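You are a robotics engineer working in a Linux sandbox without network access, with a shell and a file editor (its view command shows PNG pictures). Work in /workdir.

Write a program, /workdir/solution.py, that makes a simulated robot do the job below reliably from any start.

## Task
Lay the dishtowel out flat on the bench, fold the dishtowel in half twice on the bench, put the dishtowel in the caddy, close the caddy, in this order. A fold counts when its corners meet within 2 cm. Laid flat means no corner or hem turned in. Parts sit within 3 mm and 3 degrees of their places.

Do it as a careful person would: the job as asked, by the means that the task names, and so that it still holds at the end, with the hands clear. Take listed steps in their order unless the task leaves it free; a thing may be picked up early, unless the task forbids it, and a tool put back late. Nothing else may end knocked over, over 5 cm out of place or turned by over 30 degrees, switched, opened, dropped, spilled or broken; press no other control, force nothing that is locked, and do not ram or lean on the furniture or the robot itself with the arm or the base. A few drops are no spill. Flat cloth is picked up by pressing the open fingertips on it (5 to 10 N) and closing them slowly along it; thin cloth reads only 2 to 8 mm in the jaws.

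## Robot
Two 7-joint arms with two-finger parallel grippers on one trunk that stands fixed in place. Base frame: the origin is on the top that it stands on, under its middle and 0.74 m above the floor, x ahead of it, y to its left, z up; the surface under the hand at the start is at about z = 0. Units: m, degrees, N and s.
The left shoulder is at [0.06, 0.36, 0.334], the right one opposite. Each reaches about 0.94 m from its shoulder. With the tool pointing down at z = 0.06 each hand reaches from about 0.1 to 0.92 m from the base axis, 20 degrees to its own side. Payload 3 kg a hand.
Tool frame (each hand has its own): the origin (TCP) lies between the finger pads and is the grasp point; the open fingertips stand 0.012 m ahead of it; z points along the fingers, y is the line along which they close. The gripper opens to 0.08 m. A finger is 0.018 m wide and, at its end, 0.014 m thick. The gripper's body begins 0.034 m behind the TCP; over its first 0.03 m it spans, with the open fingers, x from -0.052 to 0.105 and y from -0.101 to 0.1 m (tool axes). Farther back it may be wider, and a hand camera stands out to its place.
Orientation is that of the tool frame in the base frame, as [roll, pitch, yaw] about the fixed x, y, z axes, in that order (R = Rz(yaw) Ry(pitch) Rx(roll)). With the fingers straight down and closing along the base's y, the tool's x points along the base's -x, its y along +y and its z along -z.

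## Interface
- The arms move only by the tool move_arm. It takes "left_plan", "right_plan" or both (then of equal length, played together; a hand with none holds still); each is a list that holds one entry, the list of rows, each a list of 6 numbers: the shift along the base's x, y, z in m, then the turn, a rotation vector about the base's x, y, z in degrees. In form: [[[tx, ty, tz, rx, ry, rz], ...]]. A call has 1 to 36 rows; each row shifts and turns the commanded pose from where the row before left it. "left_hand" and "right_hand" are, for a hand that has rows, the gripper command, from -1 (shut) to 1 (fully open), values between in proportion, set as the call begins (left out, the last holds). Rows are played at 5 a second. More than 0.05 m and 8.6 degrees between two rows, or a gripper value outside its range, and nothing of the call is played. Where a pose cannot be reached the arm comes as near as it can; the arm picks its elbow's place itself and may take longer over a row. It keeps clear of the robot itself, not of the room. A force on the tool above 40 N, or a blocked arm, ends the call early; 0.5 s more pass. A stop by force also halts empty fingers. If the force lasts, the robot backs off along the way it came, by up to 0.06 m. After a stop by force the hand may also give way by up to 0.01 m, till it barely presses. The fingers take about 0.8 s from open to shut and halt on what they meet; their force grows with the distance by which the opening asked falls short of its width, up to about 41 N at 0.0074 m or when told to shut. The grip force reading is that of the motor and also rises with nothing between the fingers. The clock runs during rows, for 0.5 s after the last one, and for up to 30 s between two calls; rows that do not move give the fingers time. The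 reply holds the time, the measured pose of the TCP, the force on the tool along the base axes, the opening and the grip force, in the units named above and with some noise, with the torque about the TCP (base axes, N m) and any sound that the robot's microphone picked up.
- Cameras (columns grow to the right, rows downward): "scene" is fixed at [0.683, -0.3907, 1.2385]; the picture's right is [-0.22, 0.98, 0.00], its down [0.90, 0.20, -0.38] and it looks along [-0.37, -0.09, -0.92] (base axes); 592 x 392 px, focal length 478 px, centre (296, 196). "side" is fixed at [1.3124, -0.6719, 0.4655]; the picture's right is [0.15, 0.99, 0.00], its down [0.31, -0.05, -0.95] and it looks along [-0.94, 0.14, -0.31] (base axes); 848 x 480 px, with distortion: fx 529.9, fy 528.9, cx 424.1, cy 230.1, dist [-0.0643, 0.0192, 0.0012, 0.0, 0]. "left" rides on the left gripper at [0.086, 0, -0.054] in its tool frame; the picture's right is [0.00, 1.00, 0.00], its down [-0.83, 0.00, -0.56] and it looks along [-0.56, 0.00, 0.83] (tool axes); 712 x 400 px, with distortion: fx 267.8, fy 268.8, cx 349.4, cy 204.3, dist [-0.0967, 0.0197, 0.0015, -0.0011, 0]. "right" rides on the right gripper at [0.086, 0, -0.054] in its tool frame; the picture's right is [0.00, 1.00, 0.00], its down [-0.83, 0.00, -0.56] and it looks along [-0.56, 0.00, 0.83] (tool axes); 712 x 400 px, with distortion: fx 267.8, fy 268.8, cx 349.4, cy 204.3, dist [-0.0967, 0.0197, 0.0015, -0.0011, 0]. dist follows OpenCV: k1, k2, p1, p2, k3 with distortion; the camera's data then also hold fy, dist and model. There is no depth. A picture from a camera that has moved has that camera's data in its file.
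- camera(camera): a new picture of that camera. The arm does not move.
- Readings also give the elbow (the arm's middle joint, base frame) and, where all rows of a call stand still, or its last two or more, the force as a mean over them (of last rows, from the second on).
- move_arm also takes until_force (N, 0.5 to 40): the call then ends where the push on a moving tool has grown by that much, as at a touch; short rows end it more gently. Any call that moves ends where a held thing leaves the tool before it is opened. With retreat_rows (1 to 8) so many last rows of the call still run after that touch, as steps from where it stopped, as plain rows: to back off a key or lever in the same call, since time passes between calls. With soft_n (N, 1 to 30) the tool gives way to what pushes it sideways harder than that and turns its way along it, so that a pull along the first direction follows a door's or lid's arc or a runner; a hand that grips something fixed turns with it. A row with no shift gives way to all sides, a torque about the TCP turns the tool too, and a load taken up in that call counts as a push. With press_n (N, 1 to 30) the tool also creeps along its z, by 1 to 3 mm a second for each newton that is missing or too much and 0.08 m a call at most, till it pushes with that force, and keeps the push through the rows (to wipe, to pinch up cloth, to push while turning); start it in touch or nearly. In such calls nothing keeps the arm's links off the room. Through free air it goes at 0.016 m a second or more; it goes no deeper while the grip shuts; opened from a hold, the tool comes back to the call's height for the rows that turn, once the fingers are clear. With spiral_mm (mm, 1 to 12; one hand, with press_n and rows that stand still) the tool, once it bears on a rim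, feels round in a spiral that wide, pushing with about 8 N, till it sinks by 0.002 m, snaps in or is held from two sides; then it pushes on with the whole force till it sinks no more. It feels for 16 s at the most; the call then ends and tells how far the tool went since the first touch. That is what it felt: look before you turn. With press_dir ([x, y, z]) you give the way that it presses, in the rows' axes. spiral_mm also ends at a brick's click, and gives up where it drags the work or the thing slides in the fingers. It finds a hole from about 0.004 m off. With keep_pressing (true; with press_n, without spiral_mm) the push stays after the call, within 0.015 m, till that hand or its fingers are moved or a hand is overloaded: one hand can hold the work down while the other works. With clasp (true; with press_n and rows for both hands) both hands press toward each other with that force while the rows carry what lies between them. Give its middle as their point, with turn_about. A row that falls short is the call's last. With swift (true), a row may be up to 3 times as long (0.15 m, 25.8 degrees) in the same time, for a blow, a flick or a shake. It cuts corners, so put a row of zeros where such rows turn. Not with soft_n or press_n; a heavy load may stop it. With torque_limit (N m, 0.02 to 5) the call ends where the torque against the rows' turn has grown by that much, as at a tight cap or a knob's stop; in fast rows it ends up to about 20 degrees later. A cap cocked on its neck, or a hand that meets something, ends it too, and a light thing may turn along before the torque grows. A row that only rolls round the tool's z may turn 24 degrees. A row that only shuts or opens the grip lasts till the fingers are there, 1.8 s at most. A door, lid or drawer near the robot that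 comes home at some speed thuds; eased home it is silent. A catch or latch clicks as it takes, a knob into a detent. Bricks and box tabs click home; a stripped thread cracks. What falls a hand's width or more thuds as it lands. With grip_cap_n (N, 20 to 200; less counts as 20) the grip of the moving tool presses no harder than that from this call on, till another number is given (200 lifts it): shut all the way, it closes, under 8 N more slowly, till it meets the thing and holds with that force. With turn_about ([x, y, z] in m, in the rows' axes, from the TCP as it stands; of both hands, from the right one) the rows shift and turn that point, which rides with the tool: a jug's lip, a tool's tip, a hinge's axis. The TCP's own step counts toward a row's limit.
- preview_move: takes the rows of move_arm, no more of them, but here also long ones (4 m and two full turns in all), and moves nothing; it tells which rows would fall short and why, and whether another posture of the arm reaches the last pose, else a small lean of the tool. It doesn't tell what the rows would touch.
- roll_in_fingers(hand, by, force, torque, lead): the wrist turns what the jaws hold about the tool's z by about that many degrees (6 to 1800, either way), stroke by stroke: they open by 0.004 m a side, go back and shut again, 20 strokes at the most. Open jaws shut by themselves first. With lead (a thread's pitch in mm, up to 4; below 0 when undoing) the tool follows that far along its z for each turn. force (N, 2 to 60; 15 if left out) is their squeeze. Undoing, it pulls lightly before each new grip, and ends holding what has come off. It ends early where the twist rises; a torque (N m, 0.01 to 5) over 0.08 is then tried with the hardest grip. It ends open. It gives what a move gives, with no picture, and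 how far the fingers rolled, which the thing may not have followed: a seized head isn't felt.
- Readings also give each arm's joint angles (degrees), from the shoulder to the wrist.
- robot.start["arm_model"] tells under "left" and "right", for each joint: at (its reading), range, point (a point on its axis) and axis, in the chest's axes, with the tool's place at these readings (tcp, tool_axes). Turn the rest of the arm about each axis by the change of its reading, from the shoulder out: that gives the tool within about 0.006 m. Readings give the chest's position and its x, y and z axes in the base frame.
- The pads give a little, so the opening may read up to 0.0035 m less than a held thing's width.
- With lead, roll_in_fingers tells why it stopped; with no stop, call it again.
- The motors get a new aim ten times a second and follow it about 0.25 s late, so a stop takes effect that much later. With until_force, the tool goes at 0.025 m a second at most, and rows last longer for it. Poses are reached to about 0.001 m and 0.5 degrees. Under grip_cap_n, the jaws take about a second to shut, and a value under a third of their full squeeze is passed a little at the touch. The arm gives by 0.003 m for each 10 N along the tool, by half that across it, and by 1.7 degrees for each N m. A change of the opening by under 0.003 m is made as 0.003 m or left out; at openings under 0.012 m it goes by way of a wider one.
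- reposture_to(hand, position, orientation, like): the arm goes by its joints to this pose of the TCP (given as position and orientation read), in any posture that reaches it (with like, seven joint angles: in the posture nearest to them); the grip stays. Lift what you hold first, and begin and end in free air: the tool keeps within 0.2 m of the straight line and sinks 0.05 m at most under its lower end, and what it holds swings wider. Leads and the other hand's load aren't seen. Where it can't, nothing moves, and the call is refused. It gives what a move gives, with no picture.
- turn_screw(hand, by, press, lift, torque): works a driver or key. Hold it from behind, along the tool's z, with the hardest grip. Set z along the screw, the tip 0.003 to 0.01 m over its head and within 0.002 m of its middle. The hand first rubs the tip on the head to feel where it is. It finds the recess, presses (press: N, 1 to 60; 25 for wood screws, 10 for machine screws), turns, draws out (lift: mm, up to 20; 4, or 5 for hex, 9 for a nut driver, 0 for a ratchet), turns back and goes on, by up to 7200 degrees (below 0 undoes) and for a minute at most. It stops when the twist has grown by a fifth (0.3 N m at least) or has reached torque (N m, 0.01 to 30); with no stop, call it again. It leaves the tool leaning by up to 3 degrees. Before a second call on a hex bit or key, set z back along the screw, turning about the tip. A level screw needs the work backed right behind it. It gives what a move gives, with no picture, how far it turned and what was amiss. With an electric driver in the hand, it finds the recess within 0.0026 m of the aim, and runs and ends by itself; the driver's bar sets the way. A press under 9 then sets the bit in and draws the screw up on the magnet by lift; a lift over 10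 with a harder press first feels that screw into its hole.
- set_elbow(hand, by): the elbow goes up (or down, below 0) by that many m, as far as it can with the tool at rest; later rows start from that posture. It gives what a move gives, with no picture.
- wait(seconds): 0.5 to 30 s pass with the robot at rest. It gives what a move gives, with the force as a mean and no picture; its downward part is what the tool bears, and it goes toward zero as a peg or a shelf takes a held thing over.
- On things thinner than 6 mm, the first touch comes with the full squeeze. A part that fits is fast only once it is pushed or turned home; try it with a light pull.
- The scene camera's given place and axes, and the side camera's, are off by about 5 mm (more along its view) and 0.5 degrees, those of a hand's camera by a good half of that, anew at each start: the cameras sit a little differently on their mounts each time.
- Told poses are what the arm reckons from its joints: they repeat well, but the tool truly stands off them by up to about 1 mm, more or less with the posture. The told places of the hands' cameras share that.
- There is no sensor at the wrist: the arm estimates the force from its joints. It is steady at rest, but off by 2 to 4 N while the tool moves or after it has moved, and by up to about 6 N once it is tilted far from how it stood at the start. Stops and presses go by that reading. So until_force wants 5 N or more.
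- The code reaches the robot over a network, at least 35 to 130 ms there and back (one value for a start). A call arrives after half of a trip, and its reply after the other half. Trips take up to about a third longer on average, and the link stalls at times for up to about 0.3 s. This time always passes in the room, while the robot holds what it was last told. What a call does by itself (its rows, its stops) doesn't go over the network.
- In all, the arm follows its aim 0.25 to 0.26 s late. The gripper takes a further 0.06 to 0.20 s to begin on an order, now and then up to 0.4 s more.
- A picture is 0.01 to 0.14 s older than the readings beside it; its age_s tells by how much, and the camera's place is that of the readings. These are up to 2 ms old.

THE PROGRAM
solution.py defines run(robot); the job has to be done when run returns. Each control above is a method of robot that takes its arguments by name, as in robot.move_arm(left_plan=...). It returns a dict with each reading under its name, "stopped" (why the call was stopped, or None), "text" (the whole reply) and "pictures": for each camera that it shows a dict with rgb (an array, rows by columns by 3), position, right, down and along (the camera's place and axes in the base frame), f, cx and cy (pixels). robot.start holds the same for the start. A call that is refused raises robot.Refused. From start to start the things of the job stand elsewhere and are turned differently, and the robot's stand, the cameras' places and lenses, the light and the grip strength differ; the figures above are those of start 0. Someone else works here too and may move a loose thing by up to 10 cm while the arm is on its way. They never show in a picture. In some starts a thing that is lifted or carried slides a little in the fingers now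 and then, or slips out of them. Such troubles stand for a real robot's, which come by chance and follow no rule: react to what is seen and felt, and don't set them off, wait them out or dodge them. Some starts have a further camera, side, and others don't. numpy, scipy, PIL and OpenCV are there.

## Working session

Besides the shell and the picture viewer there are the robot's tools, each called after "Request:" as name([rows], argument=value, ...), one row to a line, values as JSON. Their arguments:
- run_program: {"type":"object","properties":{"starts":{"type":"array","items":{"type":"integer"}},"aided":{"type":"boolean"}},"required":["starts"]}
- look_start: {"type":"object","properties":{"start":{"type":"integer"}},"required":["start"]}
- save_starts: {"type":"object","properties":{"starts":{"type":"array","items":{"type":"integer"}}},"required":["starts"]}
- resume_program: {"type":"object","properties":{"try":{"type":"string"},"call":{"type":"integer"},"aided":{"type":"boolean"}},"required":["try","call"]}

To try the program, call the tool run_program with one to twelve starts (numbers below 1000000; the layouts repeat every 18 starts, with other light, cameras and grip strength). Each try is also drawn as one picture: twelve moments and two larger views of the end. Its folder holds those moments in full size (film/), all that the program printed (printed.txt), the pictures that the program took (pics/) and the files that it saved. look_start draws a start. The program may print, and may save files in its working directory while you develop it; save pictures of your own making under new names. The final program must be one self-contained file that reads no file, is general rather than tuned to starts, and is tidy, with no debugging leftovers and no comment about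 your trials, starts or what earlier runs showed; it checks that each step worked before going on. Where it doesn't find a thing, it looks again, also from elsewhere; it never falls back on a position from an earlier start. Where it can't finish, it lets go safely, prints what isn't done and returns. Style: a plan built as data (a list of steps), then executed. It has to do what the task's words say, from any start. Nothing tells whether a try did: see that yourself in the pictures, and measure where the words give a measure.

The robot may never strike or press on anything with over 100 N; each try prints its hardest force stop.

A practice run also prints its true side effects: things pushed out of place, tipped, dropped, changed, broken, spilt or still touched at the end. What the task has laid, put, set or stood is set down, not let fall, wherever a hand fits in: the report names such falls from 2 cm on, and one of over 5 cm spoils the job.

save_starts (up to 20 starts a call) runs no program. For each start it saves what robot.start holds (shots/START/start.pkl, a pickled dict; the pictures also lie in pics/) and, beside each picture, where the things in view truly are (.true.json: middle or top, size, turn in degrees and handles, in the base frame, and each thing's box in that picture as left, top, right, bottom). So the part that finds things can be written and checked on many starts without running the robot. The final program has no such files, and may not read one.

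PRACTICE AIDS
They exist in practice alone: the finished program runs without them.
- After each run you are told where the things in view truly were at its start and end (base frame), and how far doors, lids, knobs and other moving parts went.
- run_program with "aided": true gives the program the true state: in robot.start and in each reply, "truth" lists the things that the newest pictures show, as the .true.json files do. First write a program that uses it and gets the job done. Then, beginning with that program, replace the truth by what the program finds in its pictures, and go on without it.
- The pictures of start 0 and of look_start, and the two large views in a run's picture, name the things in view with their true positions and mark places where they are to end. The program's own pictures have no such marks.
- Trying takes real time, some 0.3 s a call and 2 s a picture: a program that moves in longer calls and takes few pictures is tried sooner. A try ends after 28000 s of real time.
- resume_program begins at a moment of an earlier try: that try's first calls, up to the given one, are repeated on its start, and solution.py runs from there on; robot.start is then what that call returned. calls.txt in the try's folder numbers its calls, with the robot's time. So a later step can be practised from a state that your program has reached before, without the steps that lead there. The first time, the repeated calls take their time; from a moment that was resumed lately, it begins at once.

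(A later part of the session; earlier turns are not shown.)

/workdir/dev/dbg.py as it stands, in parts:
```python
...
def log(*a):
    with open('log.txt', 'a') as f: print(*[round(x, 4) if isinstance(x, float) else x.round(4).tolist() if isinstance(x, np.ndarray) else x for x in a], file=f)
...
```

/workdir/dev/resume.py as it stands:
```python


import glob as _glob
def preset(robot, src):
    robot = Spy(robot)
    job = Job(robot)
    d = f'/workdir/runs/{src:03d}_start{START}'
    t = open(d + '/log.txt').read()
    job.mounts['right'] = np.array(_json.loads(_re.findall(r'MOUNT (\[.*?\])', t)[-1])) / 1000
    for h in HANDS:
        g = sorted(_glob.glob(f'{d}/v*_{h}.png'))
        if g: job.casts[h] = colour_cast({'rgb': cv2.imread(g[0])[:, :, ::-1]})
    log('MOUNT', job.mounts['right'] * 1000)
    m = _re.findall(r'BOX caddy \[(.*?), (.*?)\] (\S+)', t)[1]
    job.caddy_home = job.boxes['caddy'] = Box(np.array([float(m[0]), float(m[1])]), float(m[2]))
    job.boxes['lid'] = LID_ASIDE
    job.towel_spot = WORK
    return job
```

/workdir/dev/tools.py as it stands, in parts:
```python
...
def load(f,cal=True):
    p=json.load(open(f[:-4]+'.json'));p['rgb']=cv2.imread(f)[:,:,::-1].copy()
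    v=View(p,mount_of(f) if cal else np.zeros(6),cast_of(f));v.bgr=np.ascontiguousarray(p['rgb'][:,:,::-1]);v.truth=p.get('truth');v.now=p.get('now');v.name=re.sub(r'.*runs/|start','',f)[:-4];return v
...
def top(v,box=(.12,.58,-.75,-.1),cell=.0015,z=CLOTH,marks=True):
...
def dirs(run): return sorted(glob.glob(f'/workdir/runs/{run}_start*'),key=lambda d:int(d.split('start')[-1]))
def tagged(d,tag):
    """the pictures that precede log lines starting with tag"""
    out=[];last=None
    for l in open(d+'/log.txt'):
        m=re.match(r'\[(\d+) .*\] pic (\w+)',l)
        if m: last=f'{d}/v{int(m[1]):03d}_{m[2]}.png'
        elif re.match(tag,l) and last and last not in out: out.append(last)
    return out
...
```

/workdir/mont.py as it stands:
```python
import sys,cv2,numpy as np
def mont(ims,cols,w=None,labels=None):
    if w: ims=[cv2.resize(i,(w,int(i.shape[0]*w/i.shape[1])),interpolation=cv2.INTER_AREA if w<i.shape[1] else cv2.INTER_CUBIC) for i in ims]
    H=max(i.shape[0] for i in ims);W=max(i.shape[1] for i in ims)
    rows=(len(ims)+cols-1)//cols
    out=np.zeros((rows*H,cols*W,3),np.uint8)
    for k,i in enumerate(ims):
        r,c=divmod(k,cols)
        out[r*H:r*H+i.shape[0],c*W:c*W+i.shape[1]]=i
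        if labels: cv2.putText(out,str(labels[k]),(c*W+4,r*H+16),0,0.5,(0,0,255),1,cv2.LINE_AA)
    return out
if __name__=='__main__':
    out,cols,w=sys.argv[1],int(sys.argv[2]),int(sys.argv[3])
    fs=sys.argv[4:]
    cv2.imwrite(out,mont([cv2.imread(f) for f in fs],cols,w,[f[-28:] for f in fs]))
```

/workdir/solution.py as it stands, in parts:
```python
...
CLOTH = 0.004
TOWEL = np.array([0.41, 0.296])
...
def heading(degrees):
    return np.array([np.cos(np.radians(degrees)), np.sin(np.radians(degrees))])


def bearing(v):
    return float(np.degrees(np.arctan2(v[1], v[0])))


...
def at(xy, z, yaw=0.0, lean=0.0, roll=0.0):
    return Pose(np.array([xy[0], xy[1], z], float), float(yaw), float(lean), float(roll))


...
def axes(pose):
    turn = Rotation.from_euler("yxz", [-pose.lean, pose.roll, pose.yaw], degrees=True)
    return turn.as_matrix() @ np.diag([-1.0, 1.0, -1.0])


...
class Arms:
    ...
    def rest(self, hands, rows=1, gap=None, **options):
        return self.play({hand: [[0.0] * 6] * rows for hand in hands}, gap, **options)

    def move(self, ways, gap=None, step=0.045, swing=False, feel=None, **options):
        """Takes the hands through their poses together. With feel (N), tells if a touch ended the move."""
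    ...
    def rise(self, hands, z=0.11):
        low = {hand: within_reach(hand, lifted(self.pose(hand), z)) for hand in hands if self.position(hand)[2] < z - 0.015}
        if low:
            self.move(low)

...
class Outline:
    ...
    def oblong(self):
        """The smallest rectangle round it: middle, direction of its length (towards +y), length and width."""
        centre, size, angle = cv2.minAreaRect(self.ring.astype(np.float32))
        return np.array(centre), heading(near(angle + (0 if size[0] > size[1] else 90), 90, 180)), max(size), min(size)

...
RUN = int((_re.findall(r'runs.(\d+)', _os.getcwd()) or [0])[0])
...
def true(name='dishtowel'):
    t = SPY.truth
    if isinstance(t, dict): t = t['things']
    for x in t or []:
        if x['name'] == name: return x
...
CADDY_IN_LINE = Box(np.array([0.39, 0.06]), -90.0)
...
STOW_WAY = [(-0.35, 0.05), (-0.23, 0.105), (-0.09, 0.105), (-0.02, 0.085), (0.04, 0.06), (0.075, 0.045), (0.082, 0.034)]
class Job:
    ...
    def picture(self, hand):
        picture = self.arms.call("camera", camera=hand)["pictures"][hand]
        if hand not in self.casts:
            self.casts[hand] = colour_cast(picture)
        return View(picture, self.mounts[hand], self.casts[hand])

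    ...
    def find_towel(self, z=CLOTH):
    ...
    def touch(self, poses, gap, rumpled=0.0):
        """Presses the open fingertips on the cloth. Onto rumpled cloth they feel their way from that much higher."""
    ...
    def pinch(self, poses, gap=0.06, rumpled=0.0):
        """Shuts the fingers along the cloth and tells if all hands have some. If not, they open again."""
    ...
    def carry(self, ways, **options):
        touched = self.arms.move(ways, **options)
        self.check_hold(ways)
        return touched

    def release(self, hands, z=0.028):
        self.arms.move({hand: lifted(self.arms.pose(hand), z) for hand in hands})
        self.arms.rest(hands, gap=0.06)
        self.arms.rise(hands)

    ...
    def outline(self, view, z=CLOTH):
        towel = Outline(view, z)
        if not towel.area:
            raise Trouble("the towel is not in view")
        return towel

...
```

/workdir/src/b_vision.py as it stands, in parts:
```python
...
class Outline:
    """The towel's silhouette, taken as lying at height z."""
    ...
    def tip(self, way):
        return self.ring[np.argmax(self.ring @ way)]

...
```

```bash
cd /workdir && ls runs/060_start140/film runs/060_start145/film; head -5 runs/060_start140/calls.txt; sed -n '218,224p' runs/060_start140/calls.txt | cut -c1-200; grep -h -B6 'LID height' runs/058_start124/log.txt | cut -c1-150; grep -h -B3 'LID height' runs/05[28]_*/log.txt runs/060_*/log.txt | grep -E 'LID|0\.10[0-9]\]' | sed 's/.*\] F/F/' | paste - - | cut -c1-80 | sort -k2 | head -50
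```

```text
runs/060_start140/film:
00_0s.png
01_26s.png
02_56s.png
03_79s.png
04_104s.png
05_132s.png
06_165s.png
07_211s.png
08_265s.png
09_328s.png
10_411s.png
11_492s.png

runs/060_start145/film:
00_0s.png
01_25s.png
02_51s.png
03_76s.png
04_103s.png
05_136s.png
06_163s.png
07_208s.png
08_264s.png
09_330s.png
10_410s.png
11_493s.png
1 3.2 s move_arm
2 4.5 s move_arm
3 4.6 s camera
4 7.9 s move_arm
5 8.0 s camera
218 435.1 s move_arm
219 436.4 s move_arm
220 443.2 s move_arm
221 444.2 s move_arm
222 445.2 s move_arm
223 453.0 s move_arm
224 454.1 s move_arm
[233 t=474.5 rt=1293] R[0.4, -0.81, 0.056] F0.4 g49.6/0 j-6,28  
[234 t=476.2 rt=1294] R[0.3999, -0.8107, 0.029] F1.3 g49.6/0 j-5,24 until_force=6 
[235 t=477.6 rt=1296] R[0.4, -0.81, 0.029] F3.8 g17.8/44 j-5,24 right_hand=-1.00 
[236 t=484.2 rt=1312] R[0.342, -0.036, 0.092] F-2.1 g17.8/44 j5,20  
[237 t=484.9 rt=1314] R[0.343, -0.037, 0.087] F-1.2 g17.8/44 j4,20  
[238 t=487.0 rt=1318] R[0.342, -0.0363, 0.077] F-1.6 g17.8/44 j4,18 until_force=6 STOP in row 7 (right hand): the force on the tool changed by as much
LID height 0.6
--
[257 t=521.8 rt=1365] R[0.4, -0.809, 0.057] F-0.2 g49.6/0 j-5,27  
[258 t=523.5 rt=1366] R[0.4007, -0.8087, 0.0287] F0.8 g49.6/0 j-4,24 until_force=6 
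[259 t=524.7 rt=1367] R[0.401, -0.809, 0.029] F1.2 g17.8/44 j-5,24 right_hand=-1.00 
[260 t=531.3 rt=1379] R[0.343, -0.037, 0.092] F-1.2 g17.8/44 j6,20  
[261 t=532.2 rt=1380] R[0.341, -0.037, 0.087] F-1.3 g17.8/44 j5,19  
[262 t=533.9 rt=1382] R[0.3418, -0.036, 0.0825] F-0.3 g17.8/44 j5,18 until_force=6 STOP in row 5 (right hand): the force on the tool changed by as muc
LID height 6.6
[263 t=534.6 rt=1383] R[0.343, -0.036, 0.086] F-4.0 g17.8/44 j5,20  
[264 t=536.8 rt=1387] R[0.3431, -0.0365, 0.0762] F0.3 g17.8/44 j5,17 until_force=6 STOP in row 8 (right hand): the force on the tool changed by as muc
LID height 0.3
--
[282 t=570.2 rt=1428] R[0.403, -0.809, 0.056] F0.6 g49.6/0 j-6,27  
[283 t=572.8 rt=1430] R[0.4009, -0.8105, 0.0292] F1.0 g49.6/0 j-5,25 until_force=6 
[284 t=573.9 rt=1431] R[0.401, -0.81, 0.029] F1.0 g17.8/44 j-5,25 right_hand=-1.00 
[285 t=580.5 rt=1446] R[0.34, -0.036, 0.092] F-2.6 g17.8/44 j6,20  
[286 t=581.3 rt=1447] R[0.341, -0.036, 0.087] F-1.3 g17.8/44 j6,19  
[287 t=583.6 rt=1451] R[0.3418, -0.0355, 0.0759] F-0.1 g17.8/44 j5,17 until_force=6 STOP in row 8 (right hand): the force on the tool changed by as mu
LID height -0.1
--
[305 t=617.8 rt=1502] R[0.4, -0.81, 0.056] F0.5 g49.6/0 j-5,27  
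[306 t=619.6 rt=1503] R[0.4013, -0.809, 0.029] F2.1 g49.6/0 j-4,24 until_force=6 
[307 t=621.1 rt=1506] R[0.401, -0.809, 0.029] F1.5 g17.8/44 j-4,24 right_hand=-1.00 
[308 t=628.5 rt=1524] R[0.342, -0.036, 0.092] F-2.7 g17.8/44 j6,19  
[309 t=630.0 rt=1527] R[0.341, -0.034, 0.087] F-0.9 g17.8/44 j6,19  
[310 t=631.5 rt=1530] R[0.3407, -0.0339, 0.0831] F-1.5 g17.8/44 j6,18 until_force=6 STOP in row 5 (right hand): the force on the tool changed by as mu
LID height 7.1
[311 t=632.2 rt=1532] R[0.343, -0.036, 0.087] F-2.5 g17.8/44 j6,20  
[312 t=633.6 rt=1535] R[0.3439, -0.0347, 0.0834] F-2.5 g17.8/44 j6,19 until_force=6 STOP in row 4 (right hand): the force on the tool changed by as mu
LID height 7.4
[313 t=634.4 rt=1536] R[0.339, -0.036, 0.087] F-3.4 g17.8/44 j6,19  
[314 t=635.9 rt=1539] R[0.3389, -0.0357, 0.0827] F-2.4 g17.8/44 j6,19 until_force=6 STOP in row 4 (right hand): the force on the tool changed by as mu
LID height 6.7
[315 t=636.6 rt=1540] R[0.342, -0.033, 0.086] F-2.7 g17.8/44 j6,18  
[316 t=638.3 rt=1543] R[0.3414, -0.0328, 0.0824] F-1.5 g17.8/44 j6,18 until_force=6 STOP in row 5 (right hand): the force on the tool changed by as mu
LID height 6.4
[317 t=639.0 rt=1544] R[0.341, -0.037, 0.086] F-2.8 g17.8/44 j6,20  
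[318 t=640.7 rt=1548] R[0.3418, -0.0371, 0.0811] F-2.4 g17.8/44 j6,18 until_force=6 STOP in row 5 (right hand): the force on the tool changed by as mu
LID height 5.1
[319 t=641.5 rt=1550] R[0.342, -0.034, 0.088] F-2.5 g17.8/44 j6,20  
[320 t=643.1 rt=1553] R[0.3425, -0.0338, 0.083] F-0.3 g17.8/44 j6,18 until_force=6 STOP in row 5 (right hand): the force on the tool changed by as muc
LID height 7.0
[321 t=643.9 rt=1555] R[0.339, -0.036, 0.086] F-2.0 g17.8/44 j6,20  
[322 t=645.5 rt=1559] R[0.3393, -0.0362, 0.0809] F-2.8 g17.8/44 j7,19 until_force=6 STOP in row 5 (right hand): the force on the tool changed by as mu
LID height 4.9
[323 t=646.3 rt=1561] R[0.34, -0.034, 0.087] F-2.6 g17.8/44 j6,19  
[324 t=647.8 rt=1565] R[0.3411, -0.0342, 0.0833] F-1.3 g17.8/44 j6,18 until_force=6 STOP in row 5 (right hand): the force on the tool changed by as mu
LID height 7.3
[325 t=648.6 rt=1567] R[0.342, -0.036, 0.087] F-3.7 g17.8/44 j7,20  
[326 t=650.6 rt=1572] R[0.3424, -0.0364, 0.0778] F-0.5 g17.8/44 j6,18 until_force=6 STOP in row 7 (right hand): the force on the tool changed by as mu
LID height 1.8
--
[344 t=683.5 rt=1627] R[0.401, -0.809, 0.056] F1.1 g49.6/0 j-2,27  
[345 t=685.3 rt=1629] R[0.4011, -0.8098, 0.029] F2.0 g49.6/0 j-2,24 until_force=6 
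[346 t=686.5 rt=1631] R[0.401, -0.81, 0.029] F3.0 g17.8/44 j-2,24 right_hand=-1.00 
[347 t=693.0 rt=1647] R[0.341, -0.034, 0.092] F-2.1 g17.8/44 j8,20  
[348 t=693.8 rt=1649] R[0.342, -0.036, 0.087] F-0.9 g17.8/44 j7,19  
[349 t=696.0 rt=1655] R[0.3419, -0.0357, 0.0758] F1.3 g17.8/44 j7,17 until_force=6 STOP in row 8 (right hand): the force on the tool changed by as muc
LID height -0.1
--
[367 t=729.1 rt=1707] R[0.4, -0.809, 0.055] F0.1 g49.6/0 j-3,27  
[368 t=730.9 rt=1709] R[0.399, -0.8083, 0.0288] F1.9 g49.6/0 j-3,24 until_force=6 
[369 t=732.1 rt=1711] R[0.399, -0.808, 0.029] F1.5 g17.8/44 j-3,24 right_hand=-1.00 
[370 t=738.6 rt=1721] R[0.34, -0.035, 0.092] F-1.9 g17.8/44 j8,20  
[371 t=739.4 rt=1722] R[0.341, -0.036, 0.088] F-0.8 g17.8/44 j7,19  
[372 t=741.8 rt=1726] R[0.3412, -0.035, 0.0757] F0.3 g17.8/44 j7,18 until_force=6 STOP in row 8 (right hand): the force on the tool changed by as much
LID height -0.2
--
[390 t=774.8 rt=1767] R[0.4, -0.809, 0.057] F0.3 g49.6/0 j-3,27  
[391 t=776.5 rt=1769] R[0.3994, -0.809, 0.0277] F1.9 g49.6/0 j-2,24 until_force=6 
[392 t=777.7 rt=1770] R[0.399, -0.809, 0.029] F3.6 g17.8/44 j-2,24 right_hand=-1.00 
[393 t=784.3 rt=1781] R[0.341, -0.036, 0.091] F-2.2 g17.8/44 j9,20  
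[394 t=785.0 rt=1782] R[0.341, -0.036, 0.087] F-1.8 g17.8/44 j8,19  
[395 t=787.2 rt=1785] R[0.3415, -0.0351, 0.076] F-2.2 g17.8/44 j8,17 until_force=6 STOP in row 8 (right hand): the force on the tool changed by as muc
LID height 0.0
--
[413 t=820.1 rt=1826] R[0.402, -0.81, 0.057] F0.3 g49.6/0 j-0,28  
[414 t=821.9 rt=1827] R[0.4013, -0.8094, 0.0288] F1.0 g49.6/0 j-1,24 until_force=6 
[415 t=823.6 rt=1829] R[0.401, -0.809, 0.029] F1.5 g17.8/45 j-1,24 right_hand=-1.00 
[416 t=830.1 rt=1845] R[0.34, -0.034, 0.092] F-0.1 g17.6/44 j10,20  
[417 t=830.9 rt=1846] R[0.341, -0.034, 0.09] F6.2 g17.6/44 j10,20  
[418 t=832.1 rt=1848] R[0.3415, -0.0348, 0.0879] F0.1 g17.6/44 j10,20 until_force=6 STOP in row 3 (right hand): the force on the tool changed by as mu
LID height 11.8
[419 t=832.8 rt=1849] R[0.343, -0.036, 0.087] F-2.4 g17.6/44 j10,18  
[420 t=833.9 rt=1851] R[0.3438, -0.036, 0.0853] F-1.9 g17.6/44 j10,18 until_force=6 STOP in row 3 (right hand): the force on the tool changed by as mu
LID height 9.2
[421 t=834.7 rt=1854] R[0.34, -0.035, 0.087] F-3.3 g17.6/44 j10,19  
[422 t=836.0 rt=1857] R[0.3396, -0.0348, 0.0855] F-2.6 g17.6/44 j10,18 until_force=6 STOP in row 4 (right hand): the force on the tool changed by as m
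LID height 9.4
[423 t=836.8 rt=1858] R[0.34, -0.034, 0.087] F-2.4 g17.6/44 j9,20  
[424 t=837.8 rt=1861] R[0.341, -0.0337, 0.0865] F-1.1 g17.6/44 j10,20 until_force=6 STOP in row 2 (right hand): the force on the tool changed by as mu
LID height 10.4
[425 t=838.7 rt=1862] R[0.341, -0.036, 0.087] F-2.3 g17.6/44 j10,20  
[426 t=840.2 rt=1865] R[0.3412, -0.0364, 0.0841] F-0.1 g17.6/44 j10,18 until_force=6 STOP in row 5 (right hand): the force on the tool changed by as m
LID height 8.0
[427 t=841.0 rt=1866] R[0.342, -0.035, 0.087] F-2.7 g17.6/44 j9,20  
[428 t=842.2 rt=1869] R[0.342, -0.0337, 0.0853] F-2.4 g17.6/43 j9,19 until_force=6 STOP in row 3 (right hand): the force on the tool changed by as muc
LID height 9.2
[429 t=842.9 rt=1872] R[0.341, -0.037, 0.087] F-2.7 g17.6/44 j10,19  
[430 t=844.4 rt=1875] R[0.3402, -0.0361, 0.0839] F-0.8 g17.6/44 j10,18 until_force=6 STOP in row 4 (right hand): the force on the tool changed by as m
LID height 7.8
[431 t=845.4 rt=1877] R[0.34, -0.035, 0.087] F-2.2 g17.6/44 j9,19  
[432 t=846.8 rt=1880] R[0.3402, -0.0341, 0.084] F0.5 g17.6/44 j10,18 until_force=6 STOP in row 4 (right hand): the force on the tool changed by as muc
LID height 7.9
[433 t=847.6 rt=1882] R[0.342, -0.036, 0.086] F-1.6 g17.6/44 j10,19  
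[434 t=849.0 rt=1885] R[0.3418, -0.0358, 0.0841] F1.3 g17.6/44 j10,19 until_force=6 STOP in row 4 (right hand): the force on the tool changed by as mu
LID height 8.0
--
[444 t=874.6 rt=1922] R[0.399, -0.81, 0.057] F-0.2 g49.6/0 j1,27  
[445 t=876.4 rt=1924] R[0.399, -0.8092, 0.0288] F1.0 g49.6/0 j1,24 until_force=6 
[446 t=877.6 rt=1925] R[0.399, -0.809, 0.029] F1.1 g17.8/44 j1,24 right_hand=-1.00 
[447 t=884.3 rt=1943] R[0.34, -0.025, 0.092] F-2.4 g17.2/44 j12,20  
[448 t=885.2 rt=1947] R[0.34, -0.025, 0.088] F4.7 g17.2/44 j11,19  
[449 t=887.1 rt=1952] R[0.3398, -0.0255, 0.0802] F-3.7 g17.6/44 j11,18 until_force=6 STOP in row 7 (right hand): the force on the tool changed by as m
LID height 4.3
[450 t=887.9 rt=1954] R[0.34, -0.024, 0.088] F-4.6 g17.6/44 j11,21  
[451 t=889.3 rt=1956] R[0.3412, -0.0247, 0.0839] F-2.7 g17.6/44 j10,20 until_force=6 STOP in row 4 (right hand): the force on the tool changed by as m
LID height 8.0
[452 t=890.2 rt=1958] R[0.337, -0.025, 0.087] F-2.4 g17.6/44 j11,20  
[453 t=891.8 rt=1961] R[0.3375, -0.0252, 0.0822] F-2.1 g17.4/44 j11,18 until_force=6 STOP in row 5 (right hand): the force on the tool changed by as m
LID height 6.3
[454 t=892.5 rt=1963] R[0.338, -0.024, 0.087] F-3.0 g17.6/44 j11,21  
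[455 t=894.0 rt=1967] R[0.3395, -0.0228, 0.0829] F-2.0 g17.6/44 j11,19 until_force=6 STOP in row 4 (right hand): the force on the tool changed by as m
LID height 7.0
[456 t=894.7 rt=1969] R[0.339, -0.027, 0.087] F-2.2 g17.6/44 j11,20  
[457 t=896.9 rt=1972] R[0.3399, -0.0277, 0.0716] F-1.3 g17.6/44 j10,17 until_force=6 
LID height -4.3
[458 t=897.7 rt=1974] R[0.341, -0.024, 0.088] F-4.1 g17.4/44 j11,20  
[459 t=899.1 rt=1976] R[0.3412, -0.023, 0.0834] F-2.2 g17.4/44 j11,19 until_force=6 STOP in row 4 (right hand): the force on the tool changed by as mu
LID height 7.5
[460 t=899.9 rt=1977] R[0.338, -0.028, 0.086] F-4.1 g17.4/44 j11,19  
[461 t=902.1 rt=1980] R[0.3383, -0.0262, 0.0719] F-1.2 g17.4/44 j10,17 until_force=6 
LID height -4.0
[462 t=902.8 rt=1981] R[0.338, -0.024, 0.088] F-4.4 g17.4/44 j11,20  
[463 t=904.2 rt=1984] R[0.3379, -0.0239, 0.0831] F-1.6 g17.4/44 j11,19 until_force=6 STOP in row 4 (right hand): the force on the tool changed by as m
LID height 7.2
[464 t=905.0 rt=1985] R[0.341, -0.027, 0.087] F-3.2 g17.4/44 j11,20  
[465 t=907.3 rt=1988] R[0.3408, -0.0262, 0.0718] F-1.0 g17.4/44 j10,17 until_force=6 
LID height -4.1
--
[475 t=920.1 rt=2007] R[0.377, -0.171, 0.057] F0.6 g50.0/0 j6,9  
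[476 t=921.9 rt=2009] R[0.3771, -0.1712, 0.0294] F1.1 g50.0/0 j3,5 until_force=6 
[477 t=923.5 rt=2012] R[0.377, -0.171, 0.029] F2.0 g17.8/44 j3,5 right_hand=-1.00 
[478 t=927.4 rt=2020] R[0.299, 0.178, 0.092] F-1.6 g17.8/44 j12,33  
[479 t=928.1 rt=2021] R[0.299, 0.177, 0.088] F-1.4 g17.8/44 j12,33  
[480 t=930.5 rt=2026] R[0.3001, 0.1772, 0.0767] F-2.2 g17.8/44 j12,32 until_force=6 STOP in row 8 (right hand): the force on the tool changed by as mu
LID height 0.4
--
[500 t=968.9 rt=2085] R[0.3997, -0.8104, 0.029] F0.9 g49.6/0 j7,24 until_force=6 
[501 t=970.1 rt=2087] R[0.4, -0.81, 0.029] F2.5 g17.8/44 j7,24 right_hand=-1.00 
[502 t=978.0 rt=2109] R[0.31, 0.153, 0.092] F-2.1 g17.8/44 j13,32  
[503 t=978.9 rt=2111] R[0.299, 0.18, 0.093] F-2.1 g17.8/44 j13,34  
[504 t=979.7 rt=2112] R[0.299, 0.178, 0.087] F-0.6 g17.8/44 j13,33  
[505 t=981.2 rt=2115] R[0.2999, 0.1781, 0.0825] F-2.6 g17.8/44 j12,32 until_force=6 STOP in row 5 (right hand): the force on the tool changed by as mu
LID height 6.3
[506 t=982.1 rt=2116] R[0.3, 0.178, 0.087] F-3.1 g17.8/44 j13,34  
[507 t=983.5 rt=2119] R[0.3003, 0.1777, 0.0839] F-1.5 g17.8/44 j12,33 until_force=6 STOP in row 4 (right hand): the force on the tool changed by as mu
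LID height 7.7
[508 t=984.3 rt=2120] R[0.298, 0.178, 0.087] F-2.0 g17.8/44 j13,34  
[509 t=985.6 rt=2123] R[0.2979, 0.179, 0.0844] F-1.1 g17.8/44 j12,33 until_force=6 STOP in row 4 (right hand): the force on the tool changed by as muc
LID height 8.2
[510 t=986.4 rt=2125] R[0.299, 0.179, 0.087] F-2.9 g17.8/44 j12,34  
[511 t=987.8 rt=2128] R[0.2989, 0.1793, 0.0836] F-2.5 g17.8/44 j12,33 until_force=6 STOP in row 4 (right hand): the force on the tool changed by as mu
LID height 7.4
[512 t=988.5 rt=2130] R[0.3, 0.176, 0.087] F-3.9 g17.8/44 j13,33  
[513 t=990.7 rt=2135] R[0.2986, 0.1764, 0.0763] F-1.1 g17.8/44 j12,32 until_force=6 STOP in row 8 (right hand): the force on the tool changed by as mu
LID height 0.1
--
[533 t=1029.5 rt=2194] R[0.4004, -0.81, 0.0284] F1.8 g49.6/0 j8,24 until_force=6 
[534 t=1030.7 rt=2196] R[0.4, -0.81, 0.028] F0.7 g17.8/44 j9,25 right_hand=-1.00 
[535 t=1038.5 rt=2212] R[0.308, 0.151, 0.091] F-3.0 g17.8/44 j15,32  
[536 t=1039.4 rt=2215] R[0.297, 0.178, 0.091] F-4.0 g17.8/44 j14,34  
[537 t=1040.2 rt=2216] R[0.298, 0.178, 0.087] F-2.1 g17.8/44 j14,34  
[538 t=1042.4 rt=2221] R[0.2984, 0.1783, 0.0751] F-2.0 g17.8/44 j14,32 until_force=6 STOP in row 8 (right hand): the force on the tool changed by as m
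LID height -0.1
--
[558 t=1081.1 rt=2279] R[0.3993, -0.8105, 0.0291] F1.5 g49.6/0 j10,25 until_force=6 
[559 t=1082.3 rt=2281] R[0.399, -0.81, 0.029] F1.6 g17.8/44 j10,25 right_hand=-1.00 
[560 t=1090.1 rt=2303] R[0.309, 0.15, 0.092] F-2.5 g17.6/44 j17,32  
[561 t=1091.0 rt=2307] R[0.297, 0.177, 0.092] F-2.9 g17.6/44 j17,34  
[562 t=1091.8 rt=2310] R[0.297, 0.179, 0.088] F1.2 g17.6/44 j17,33  
[563 t=1093.1 rt=2313] R[0.2971, 0.1782, 0.0868] F-2.8 g17.6/44 j17,33 until_force=6 STOP in row 4 (right hand): the force on the tool changed by as m
LID height 10.6
[564 t=1094.0 rt=2315] R[0.299, 0.179, 0.088] F-0.9 g17.6/44 j16,35  
[565 t=1095.0 rt=2317] R[0.2991, 0.1789, 0.0875] F-1.8 g17.6/44 j16,35 until_force=6 STOP in row 2 (right hand): the force on the tool changed by as m
LID height 11.3
[566 t=1095.8 rt=2319] R[0.296, 0.179, 0.087] F-1.0 g17.6/44 j17,34  
[567 t=1096.8 rt=2321] R[0.2955, 0.1786, 0.0873] F-2.3 g17.6/44 j17,34 until_force=6 STOP in row 2 (right hand): the force on the tool changed by as m
LID height 11.1
[568 t=1097.5 rt=2323] R[0.298, 0.179, 0.087] F-1.6 g17.6/44 j16,34  
[569 t=1098.8 rt=2326] R[0.2973, 0.1797, 0.086] F-2.1 g17.6/44 j17,33 until_force=6 STOP in row 3 (right hand): the force on the tool changed by as mu
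LID height 9.8
[570 t=1099.5 rt=2328] R[0.297, 0.177, 0.088] F-2.1 g17.6/44 j16,34  
[571 t=1101.0 rt=2330] R[0.2971, 0.1774, 0.0848] F-2.9 g17.6/44 j16,32 until_force=6 STOP in row 4 (right hand): the force on the tool changed by as m
LID height 8.6
[572 t=1101.7 rt=2332] R[0.298, 0.179, 0.087] F-3.5 g17.6/43 j16,34  
[573 t=1103.0 rt=2335] R[0.2986, 0.1799, 0.0858] F-1.6 g17.6/44 j16,34 until_force=6 STOP in row 3 (right hand): the force on the tool changed by as m
LID height 9.6
[574 t=1103.8 rt=2337] R[0.296, 0.176, 0.087] F-2.1 g17.6/45 j17,34  
[575 t=1105.2 rt=2340] R[0.296, 0.1768, 0.0842] F-0.6 g17.6/45 j16,33 until_force=6 STOP in row 5 (right hand): the force on the tool changed by as mu
LID height 8.0
[576 t=1106.0 rt=2342] R[0.296, 0.18, 0.087] F-2.6 g17.6/44 j16,34  
[577 t=1107.3 rt=2345] R[0.2957, 0.1791, 0.0843] F-1.4 g17.6/44 j16,33 until_force=6 STOP in row 4 (right hand): the force on the tool changed by as m
LID height 8.1
[578 t=1108.9 rt=2348] R[0.298, 0.178, 0.088] F-2.7 g17.6/44 j16,34  
[579 t=1110.5 rt=2350] R[0.2982, 0.1771, 0.0835] F-1.8 g17.6/44 j16,33 until_force=6 STOP in row 5 (right hand): the force on the tool changed by as m
LID height 7.3
--
[593 t=1142.2 rt=2400] R[0.4006, -0.8108, 0.0284] F0.6 g49.6/0 j10,25 until_force=6 
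[594 t=1143.3 rt=2402] R[0.401, -0.811, 0.028] F-0.6 g17.8/44 j10,25 right_hand=-1.00 
[595 t=1151.1 rt=2417] R[0.389, 0.155, 0.092] F-2.8 g17.8/44 j14,36  
[596 t=1153.5 rt=2422] R[0.286, 0.376, 0.091] F-2.5 g17.8/44 j13,58  
[597 t=1154.2 rt=2423] R[0.285, 0.378, 0.087] F-0.1 g17.8/44 j13,60  
[598 t=1156.6 rt=2431] R[0.285, 0.3782, 0.0763] F-1.6 g17.8/44 j13,58 until_force=6 STOP in row 9 (right hand): the force on the tool changed by as mu
LID height 0.9
--
[619 t=1201.3 rt=2489] R[0.4027, -0.8105, 0.0289] F-0.2 g49.6/0 j3,24 until_force=6 
[620 t=1202.5 rt=2491] R[0.403, -0.811, 0.029] F1.7 g17.8/44 j3,24 right_hand=-1.00 
[621 t=1210.2 rt=2507] R[0.388, 0.158, 0.092] F-2.9 g17.8/43 j5,36  
[622 t=1212.6 rt=2512] R[0.285, 0.379, 0.093] F-2.2 g17.8/44 j6,59  
[623 t=1213.4 rt=2513] R[0.285, 0.379, 0.088] F2.3 g17.8/44 j6,59  
[624 t=1215.5 rt=2518] R[0.2853, 0.3797, 0.0815] F0.0 g17.8/44 j6,57 until_force=6 STOP in row 8 (right hand): the force on the tool changed by as muc
LID height 5.4
[625 t=1216.2 rt=2519] R[0.286, 0.378, 0.086] F-3.2 g17.8/44 j5,59  
[626 t=1218.3 rt=2523] R[0.2857, 0.3783, 0.0765] F-1.2 g17.8/44 j6,58 until_force=6 STOP in row 8 (right hand): the force on the tool changed by as mu
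LID height 0.4
--
[647 t=1262.4 rt=2587] R[0.4008, -0.8086, 0.0282] F1.2 g49.6/0 j2,24 until_force=6 
[648 t=1263.6 rt=2589] R[0.401, -0.808, 0.028] F1.1 g17.8/44 j2,24 right_hand=-1.00 
[649 t=1271.3 rt=2605] R[0.389, 0.157, 0.092] F-2.4 g17.8/44 j2,36  
[650 t=1273.7 rt=2610] R[0.284, 0.379, 0.091] F-3.4 g17.8/44 j4,59  
[651 t=1274.5 rt=2612] R[0.284, 0.38, 0.088] F-1.2 g17.8/44 j4,59  
[652 t=1276.1 rt=2615] R[0.2846, 0.3797, 0.0819] F0.5 g17.8/44 j3,58 until_force=6 STOP in row 5 (right hand): the force on the tool changed by as muc
LID height 6.7
[653 t=1276.9 rt=2618] R[0.284, 0.38, 0.086] F-2.3 g17.8/44 j3,59  
[654 t=1279.1 rt=2625] R[0.2846, 0.3794, 0.0757] F-1.6 g17.8/44 j3,58 until_force=6 STOP in row 8 (right hand): the force on the tool changed by as mu
LID height 0.5
LID height -0.1	LID height 0.1
LID height -0.1	LID height 10.6
LID height -0.2	F-0.5 g17.8/36 j7,27  
LID height -0.2	LID height 0.0
LID height -0.4	F-0.4 g17.6/27 j-2,27  
LID height 0.0	F-0.9 g17.5/39 j3,21  
LID height 0.0	F-2.5 g17.8/31 j-9,21  
LID height 0.0	LID height -0.1
LID height 0.0	LID height 0.0
LID height 0.1	
LID height 0.1	F-2.3 g17.9/40 j-3,21  
LID height 0.1	F-2.7 g17.9/27 j3,21  
LID height 0.2	F-1.9 g17.6/43 j-4,27  
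LID height 0.2	LID height 0.1
LID height 0.2	LID height 0.4
LID height 0.3	LID height -0.1
LID height 0.4	LID height 6.3
LID height 0.4	LID height 6.7
LID height 0.5	F-3.0 g17.9/33 j9,22  
LID height 0.5	LID height -0.3
LID height 0.6	LID height 6.6
LID height 0.9	LID height 5.4
LID height 1.8	LID height -0.1
LID height 11.3	LID height 11.1
LID height 11.8	LID height 9.2
LID height 12.4	F0.3 g18.0/27 j4,27   stops so far: 1, the hardest at 40 N
LID height 16.1	F-1.1 g17.8/39 j8,21  
LID height 4.3	LID height 4.0
LID height 4.9	LID height 7.3
LID height 5.1	LID height 7.0
LID height 6.7	LID height 6.4
LID height 7.0	LID height -4.3
LID height 7.1	LID height 7.4
LID height 7.2	LID height -4.1
LID height 7.4	LID height 0.1
LID height 7.5	LID height -4.0
LID height 7.7	LID height 8.2
LID height 7.8	LID height 7.9
LID height 8.0	LID height 4.3
LID height 8.0	LID height 6.3
LID height 8.0	LID height 9.2
LID height 8.1	LID height 7.3
LID height 9.4	LID height 10.4
LID height 9.6	LID height 8.0
LID height 9.8	LID height 8.6
```

```bash
cd /workdir && python3 - <<'E'
import re,glob
from collections import Counter
C=Counter()
for f in sorted(glob.glob('runs/05[28]_*/log.txt')+glob.glob('runs/060_*/log.txt')+glob.glob('runs/036_*/log.txt')):
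    seq=[]
    for l in open(f):
        m=re.search(r' R\[.*?\] F\S+ g([\d.]+)/(\d+)',l)
        if m and 15<float(m[1])<19 and int(m[2])>15 and 'L[' not in l: seq.append(float(m[1]))
        elif m:
            if len(seq)>2 and seq[0]>17.3:
                d=tuple(round(s-seq[0],1) for s in seq[1:4]); C[d]+=1
                if min(d)<-0.1: print(f[5:17],seq[:6],l[:12])
            seq=[]
print(C)
E
sed -n 1,3p runs/060_start140/printed.txt; grep -n "finger_gap" -r runs/060_start140/v228_right.json | grep -o '"right_finger_gap": [0-9.]*'
```

```text
052_start120 [18.0, 17.7, 17.7, 18.0] [363 t=737.4
058_start124 [17.8, 17.6, 17.6, 17.6, 17.6, 17.6] [437 t=859.0
058_start124 [17.8, 17.2, 17.2, 17.6, 17.6, 17.6] [466 t=909.9
058_start124 [17.8, 17.6, 17.6, 17.6, 17.6, 17.6] [583 t=1123.
058_start126 [17.9, 17.7, 17.7, 17.9] [387 t=792.1
058_start127 [17.9, 17.6, 17.6] [35 t=65.1 r
058_start128 [18.0, 17.6, 18.0] [35 t=65.3 r
060_start140 [17.8, 17.5, 17.5, 17.5, 17.5, 17.5] [225 t=455.3
060_start145 [18.0, 17.6, 17.6, 17.6, 17.6, 17.6] [227 t=457.7
060_start146 [17.9, 17.7, 17.7] [35 t=65.6 r
Counter({(0.0, 0.0): 44, (0.0, 0.0, 0.0): 36, (-0.2, -0.2, -0.2): 2, (0.0, -0.1): 1, (-0.1, -0.1): 1, (-0.3, -0.3, 0.0): 1, (-0.6, -0.6, -0.2): 1, (-0.2, -0.2, 0.0): 1, (-0.3, -0.3): 1, (-0.4, 0.0): 1, (-0.3, -0.3, -0.3): 1, (-0.4, -0.4, -0.4): 1, (-0.2, -0.2): 1})
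"right_finger_gap": 0.0505
```

```bash
cd /workdir && ls runs/060_start136 | grep -v '^v'; cat > /tmp/s1.py <<'E'
exec(open('/workdir/dev/tools.py').read())
fs=[tagged(d,'CLOSE 5')[0] for d in dirs('060') if tagged(d,'CLOSE 5')]
ims=[]
for f in fs:
    v=load(f); o=Outline(v,.02); c=o.tip(np.array([1,-1.]))
    ims.append(top(v,box=(c[0]-.05,c[0]+.025,c[1]-.025,c[1]+.05),cell=.0002,z=.02))
cv2.imwrite('/workdir/m1.png',mont(ims,5,None,[f[-22:] for f in fs]))
E
python3 /tmp/s1.py
```

```text
calls.txt
film
film.png
log.txt
pics
printed.txt
solution.py
```

View /workdir/m1.png

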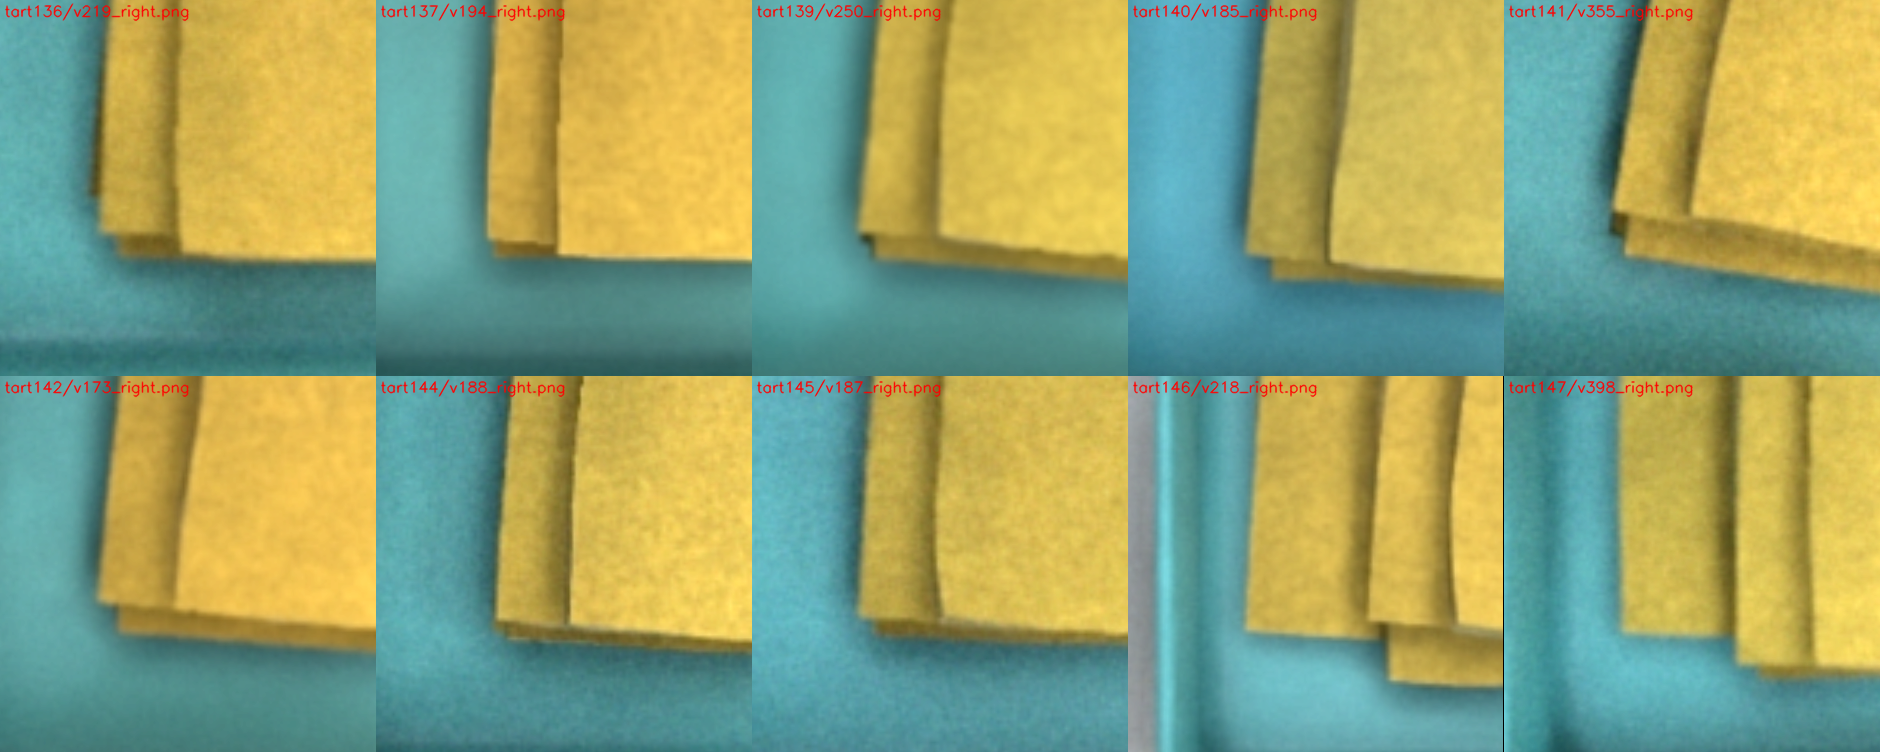

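```bash
cd /workdir && for r in 038 039 040 041 053 054 055 056 057; do grep -hE '^(NOTE|SPREAD 2)' runs/${r}_*/log.txt | cut -c1-120 | tr '\n' ' '; echo; done; grep -h 'SPREAD 2' runs/052_*/log.txt | tr '\n' ' '; for s in 136 142 144 145 146 147 143; do grep -E 'STEP fold|STEP put the towel' -B1 runs/060_start$s/log.txt | grep -oE '^\[[0-9]+ t=[0-9.]+|STEP.*' | tr '\n' ' '; echo " <- $s"; done
```

```text
NOTE {} SPREAD 2 [[2,-6],[54,8]] 
NOTE {'gap': 0.04, 'shift': 0} SPREAD 2 [[11,2],[12,-4]] 
NOTE {'inset': 0.03, 'shift': 0} SPREAD 2 [[12,-4],[8,-9]] 
NOTE {'shift': 0, 'twist': 0} SPREAD 2 [[11,3],[7,-3]] 
NOTE {'inset': 0.02, 'shift': 0.004, 'twist': 5, 'gap': 0.048, 'lean': 15} SPREAD 2 [[0,5],[-21,0]] 
NOTE {'lean': 15, 'shift': 0} SPREAD 2 [[6,-5],[3,-11]] 
NOTE {'y': -0.2, 'shift': 0} SPREAD 2 [[5,-9],[2,-15]] 
NOTE {'shift': 0.002} SPREAD 2 [[1,-13],[12,-13]] 
NOTE {'lean': 15, 'shift': 0, 'twist': 7} SPREAD 2 [[5,-4],[-10,-8]] 
SPREAD 2 [[3,-9],[9,-9]] SPREAD 2 [[-39,11],[46,-7]] SPREAD 2 [[9,2],[7,-3]] SPREAD 2 [[-10,-9],[-5,-8]] SPREAD 2 [[-57,8],[14,0]] SPREAD 2 [[6,0],[9,-1]] SPREAD 2 [[13,-10],[13,-13]] SPREAD 2 [[-4,-8],[11,-9]] SPREAD 2 [[1,-5],[67,-1]] SPREAD 2 [[-20,-7],[-8,-8]] SPREAD 2 [[7,-3],[5,-2]] SPREAD 2 [[7,-2],[2,-2]] SPREAD 2 [[5,-9],[12,-2]] SPREAD 2 [[3,-9],[11,-5]] STEP fold the towel once [184 t=373.9 STEP fold the towel again [201 t=402.6 STEP put the towel in the caddy  <- 136
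STEP fold the towel once [137 t=276.6 STEP fold the towel again [154 t=307.9 STEP put the towel in the caddy  <- 142
STEP fold the towel once [152 t=326.1 STEP fold the towel again [169 t=357.5 STEP put the towel in the caddy  <- 144
STEP fold the towel once [152 t=320.2 STEP fold the towel again [169 t=349.4 STEP put the towel in the caddy  <- 145
STEP fold the towel once [183 t=375.4 STEP fold the towel again [200 t=406.7 STEP put the towel in the caddy  <- 146
STEP fold the towel once [191 t=390.6 STEP fold the towel again [208 t=423.4 STEP put the towel in the caddy STEP fold the towel once [363 t=758.0 STEP fold the towel again [380 t=786.3 STEP put the towel in the caddy  <- 147
STEP fold the towel once [223 t=474.3 STEP fold the towel again [240 t=505.1 STEP put the towel in the caddy STEP fold the towel once [412 t=877.7 STEP fold the towel again [429 t=910.2 STEP put the towel in the caddy  <- 143
```

```bash
cd /workdir && cat > dev/x6.py <<'E'
ORDER = []
def rel(tag):
    C = np.array(true()['own_corners']) * 1000
    if not ORDER:
        o = np.argsort(C[:, 1]); r = o[:2][np.argsort(C[o[:2], 2])]; lf = o[2:][np.argsort(C[o[2:], 2])]
        ORDER.extend([r[0], r[1], lf[1], lf[0]])
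    P = C[ORDER]; f = lambda p: '(%d,%d,%d)' % tuple(p.round())
    if tag == 'strip': log('REL', tag, 'R', f(P[1] - P[0]), 'L', f(P[2] - P[3]))
    else: log('REL', tag, f(P[0]), *[f(p - P[0]) for p in P[1:]], 'S=%.0f' % np.linalg.norm(P[:, None, :2] - P[:, :2], axis=2).max(), 'top%d' % (true()['top_z'] * 1000))
def snap(job, tag, cam='right'):
    job.arms.robot.camera(camera=cam); rel(tag)
def seen(job, tag, z):
    t = job.find_towel(z); rel(tag); return t
def fold_over(job, strip, side=0.074, gap=0.055, out=0.003, over=0.01, lat=-0.005, roll=12, z=0.042, away=((0.023, 0.06, 0), (0.043, 0.11, 0)), open_to=0.05, peak=0.166):
    along = strip.oblong()[1]; yaw = bearing(along) - 90; front = heading(yaw); inset = side * front
    job.pinch({"right": at(strip.end(along, front) - inset - (gap / 2 - out) * along, 0.02, yaw, 0, -6)}, gap)
    middle = strip.end(-along, front) - inset + (TOWEL[0] / 2 + 0.017) * along
    job.carry({"right": [at(middle + 0.09 * along, 0.08, yaw), at(middle, peak, yaw)]}, step=0.03)
    end = job.outline(job.picture("right"), 2 * CLOTH).end(-along, front) - inset + lat * front
    goal = end + (gap - out + 0.003 - over) * along
    job.carry({"right": [at(end + 0.125 * along, 0.09, yaw, 0, roll * 2 / 3), at(goal, z, yaw, 0, roll)]}, step=0.03)
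    job.arms.rest(["right"], gap=open_to)
    job.arms.move({"right": [at(goal - d * along, h, yaw, 0, r) for d, h, r in away]})
    job.arms.rise(['right'])
    job.towel_spot = end + TOWEL[0] / 4 * along
def fold_lift(job, strip, shift=0.0, gap=0.06, way=((0, .10), (0, .235), (-.10, .235), (-.10, .18), (-.04, .11), (0.04, .05), (0.07, .035)), twist=0, roll=0, y0=-0.47):
    centre, along = strip.oblong()[:2]; yaw = bearing(along) - 90; front = heading(yaw)
    middle = (strip.end(along, front) + strip.end(-along, front)) / 2 - 0.074 * front
    job.pinch({"right": at(middle + shift * along, 0.022, yaw + twist)}, gap)
    job.carry({"right": [at((middle[0], y0 + d), z, 0, 0, roll * (d > -0.05 and z < 0.15 and i > 1)) for i, (d, z) in enumerate(way)]}, step=0.03)
    job.release(['right'], 0.032)
    job.towel_spot = np.array([middle[0], y0 + way[-1][0] - 0.08])
BASE_WAY = [(s, z, -12 * min(1, (z - 0.02) / 0.06)) for s, z in STOW_WAY]
def stow(job, packet, gap=0.06, out=0.003, roll=-12, way=BASE_WAY, open_to=0.04, still=0, side=0.0, z=0.025, trace=False, step=0.02):
    caddy = CADDY_IN_LINE
    centre, along = packet.oblong()[:2]; front = heading(bearing(along) - 90)
    spine = centre + ((packet.end(along, front) - centre) @ along) * along + side * front
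    pose = at(spine - (gap / 2 - out) * along, z, bearing(front), 0, roll)
    if still:
        job.touch({'right': pose}, gap); p = job.arms.pose('right')
        for k in range(1, still + 1):
            g = gap - (gap - 0.016) * k / still
            job.arms.move({'right': p._replace(p=p.p - (gap - g) / 2 * axes(p)[:, 1])}, gap=g)
        job.arms.rest(['right'], gap=0.0)
    else: job.pinch({"right": pose}, gap)
    if trace: snap(job, 'pinched')
    poses = [at(caddy.centre - s * heading(caddy.yaw) + side * heading(0), z, caddy.yaw + 90, 0, r) for s, z, r in way]
    for part in ([[q] for q in poses] if trace else [poses]):
        job.carry({"right": part}, step=step)
        if trace: snap(job, 'way')
    job.arms.rest(["right"], gap=open_to)
    job.towel_spot = caddy.centre
def run(robot):
    job = preset(robot, 60); job.boxes['caddy'] = CADDY_IN_LINE
    f, s = V[RUN]; log('NOTE', f, s); f = dict(f)
    strip = seen(job, 'strip', 2 * CLOTH)
    (fold_lift if f.pop('lift', 0) else fold_over)(job, strip, **f)
    packet = seen(job, 'bench', 4 * CLOTH)
    if s is None: return
    stow(job, packet, **s)
    seen(job, 'caddy', 5 * CLOTH)
E
cat > dev/v.py <<'E'
V = {61: ({}, {}), 62: ({}, {}), 63: ({}, {})}
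E
cat > rl <<'E'
#!/bin/bash
cd /workdir; for r in $(seq -f %03g $1 ${2:-$1}); do for d in runs/${r}_*; do echo "${d#runs/} $(grep -h '^NOTE' $d/log.txt | cut -c6-260 | tr -d "' " | tr '\n' ' ')"; grep -h '^REL' $d/log.txt | grep -v "${NOSTRIP:-^$}" | sed 's/^REL/   /'; grep -h Error $d/printed.txt; grep -h 'Trouble' $d/printed.txt | tail -1; done; done
E
chmod +x rl; cp solution.py /tmp/sol060.py; ./build "dev/resume.py dev/x6.py dev/v.py"
```

```text
 1282  7569 65408 solution.py
```

Request:
resume_program(try="060_start142", call=137, aided=true)

```text
start 142: the program ran to its end; ended at 319 s after 25 calls; force stops 0; side effects: none; picture: runs/061_start142/film.png
truly, at the start (base frame, m): dishtowel middle [0.065, -0.84, 0.019], its own corners [[0.097, -0.911, 0.003], [0.153, -0.746, 0.003], [-0.04, -0.764, 0.003], [-0.018, -0.975, 0.004]], 31% lying open; bench top [0.152, -0.335, 0.0], turned 90.0 degrees; towel box top [0.342, -0.04, 0.004], turned 90.0 degrees; caddy lid middle [0.361, -0.727, 0.018], turned 7.0 degrees; caddy middle [0.342, -0.04, 0.028], turned 90.0 degrees
truly, at the end (base frame, m): dishtowel middle [0.391, 0.076, 0.016], its own corners [[0.459, -0.016, 0.025], [0.456, -0.028, 0.007], [0.464, -0.026, 0.013], [0.458, -0.029, 0.017]], 25% lying open; bench top [0.152, -0.335, 0.0], turned 90.0 degrees; towel box top [0.391, 0.061, 0.004], turned 0.0 degrees; caddy lid middle [0.4, -0.81, 0.018], turned 90.0 degrees; caddy middle [0.391, 0.061, 0.028], turned 0.0 degrees
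```

Request:
resume_program(try="060_start144", call=152, aided=true)

```text
start 144: the program ran to its end; ended at 372 s after 26 calls; force stops 0; side effects: none; picture: runs/062_start144/film.png
truly, at the start (base frame, m): dishtowel middle [0.088, -0.811, 0.018], its own corners [[0.085, -0.896, 0.003], [0.211, -0.769, 0.003], [0.028, -0.698, 0.003], [-0.042, -0.906, 0.004]], 32% lying open; bench top [0.152, -0.335, 0.0], turned 90.0 degrees; towel box top [0.342, -0.04, 0.004], turned 90.0 degrees; caddy lid middle [0.385, -0.894, 0.018], turned 159.0 degrees; caddy middle [0.342, -0.04, 0.028], turned 90.0 degrees
truly, at the end (base frame, m): dishtowel middle [0.39, 0.079, 0.016], its own corners [[0.452, -0.028, 0.021], [0.456, -0.027, 0.016], [0.456, -0.026, 0.007], [0.452, -0.016, 0.03]], 26% lying open; bench top [0.152, -0.335, 0.0], turned 90.0 degrees; towel box top [0.39, 0.061, 0.004], turned 0.0 degrees; caddy lid middle [0.385, -0.894, 0.018], turned 159.0 degrees; caddy middle [0.39, 0.061, 0.028], turned 0.0 degrees
```

```bash
cd /workdir; ./rl 61 62
```

```text
061_start142 {}{} 
    strip R (5,-5,8) L (6,-6,9)
    bench (455,-619,3) (5,-5,6) (0,-11,5) (-4,-3,17) S=11 top37
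    caddy (456,-28,7) (8,2,6) (2,-1,10) (3,12,18) S=13 top41
062_start144 {}{} 
    strip R (3,-1,9) L (4,-5,7)
    bench (461,-625,3) (2,-2,7) (0,-8,12) (-10,69,47) S=78 top50
    caddy (456,-26,7) (0,-1,9) (-4,-2,14) (-4,10,23) S=12 top31
```

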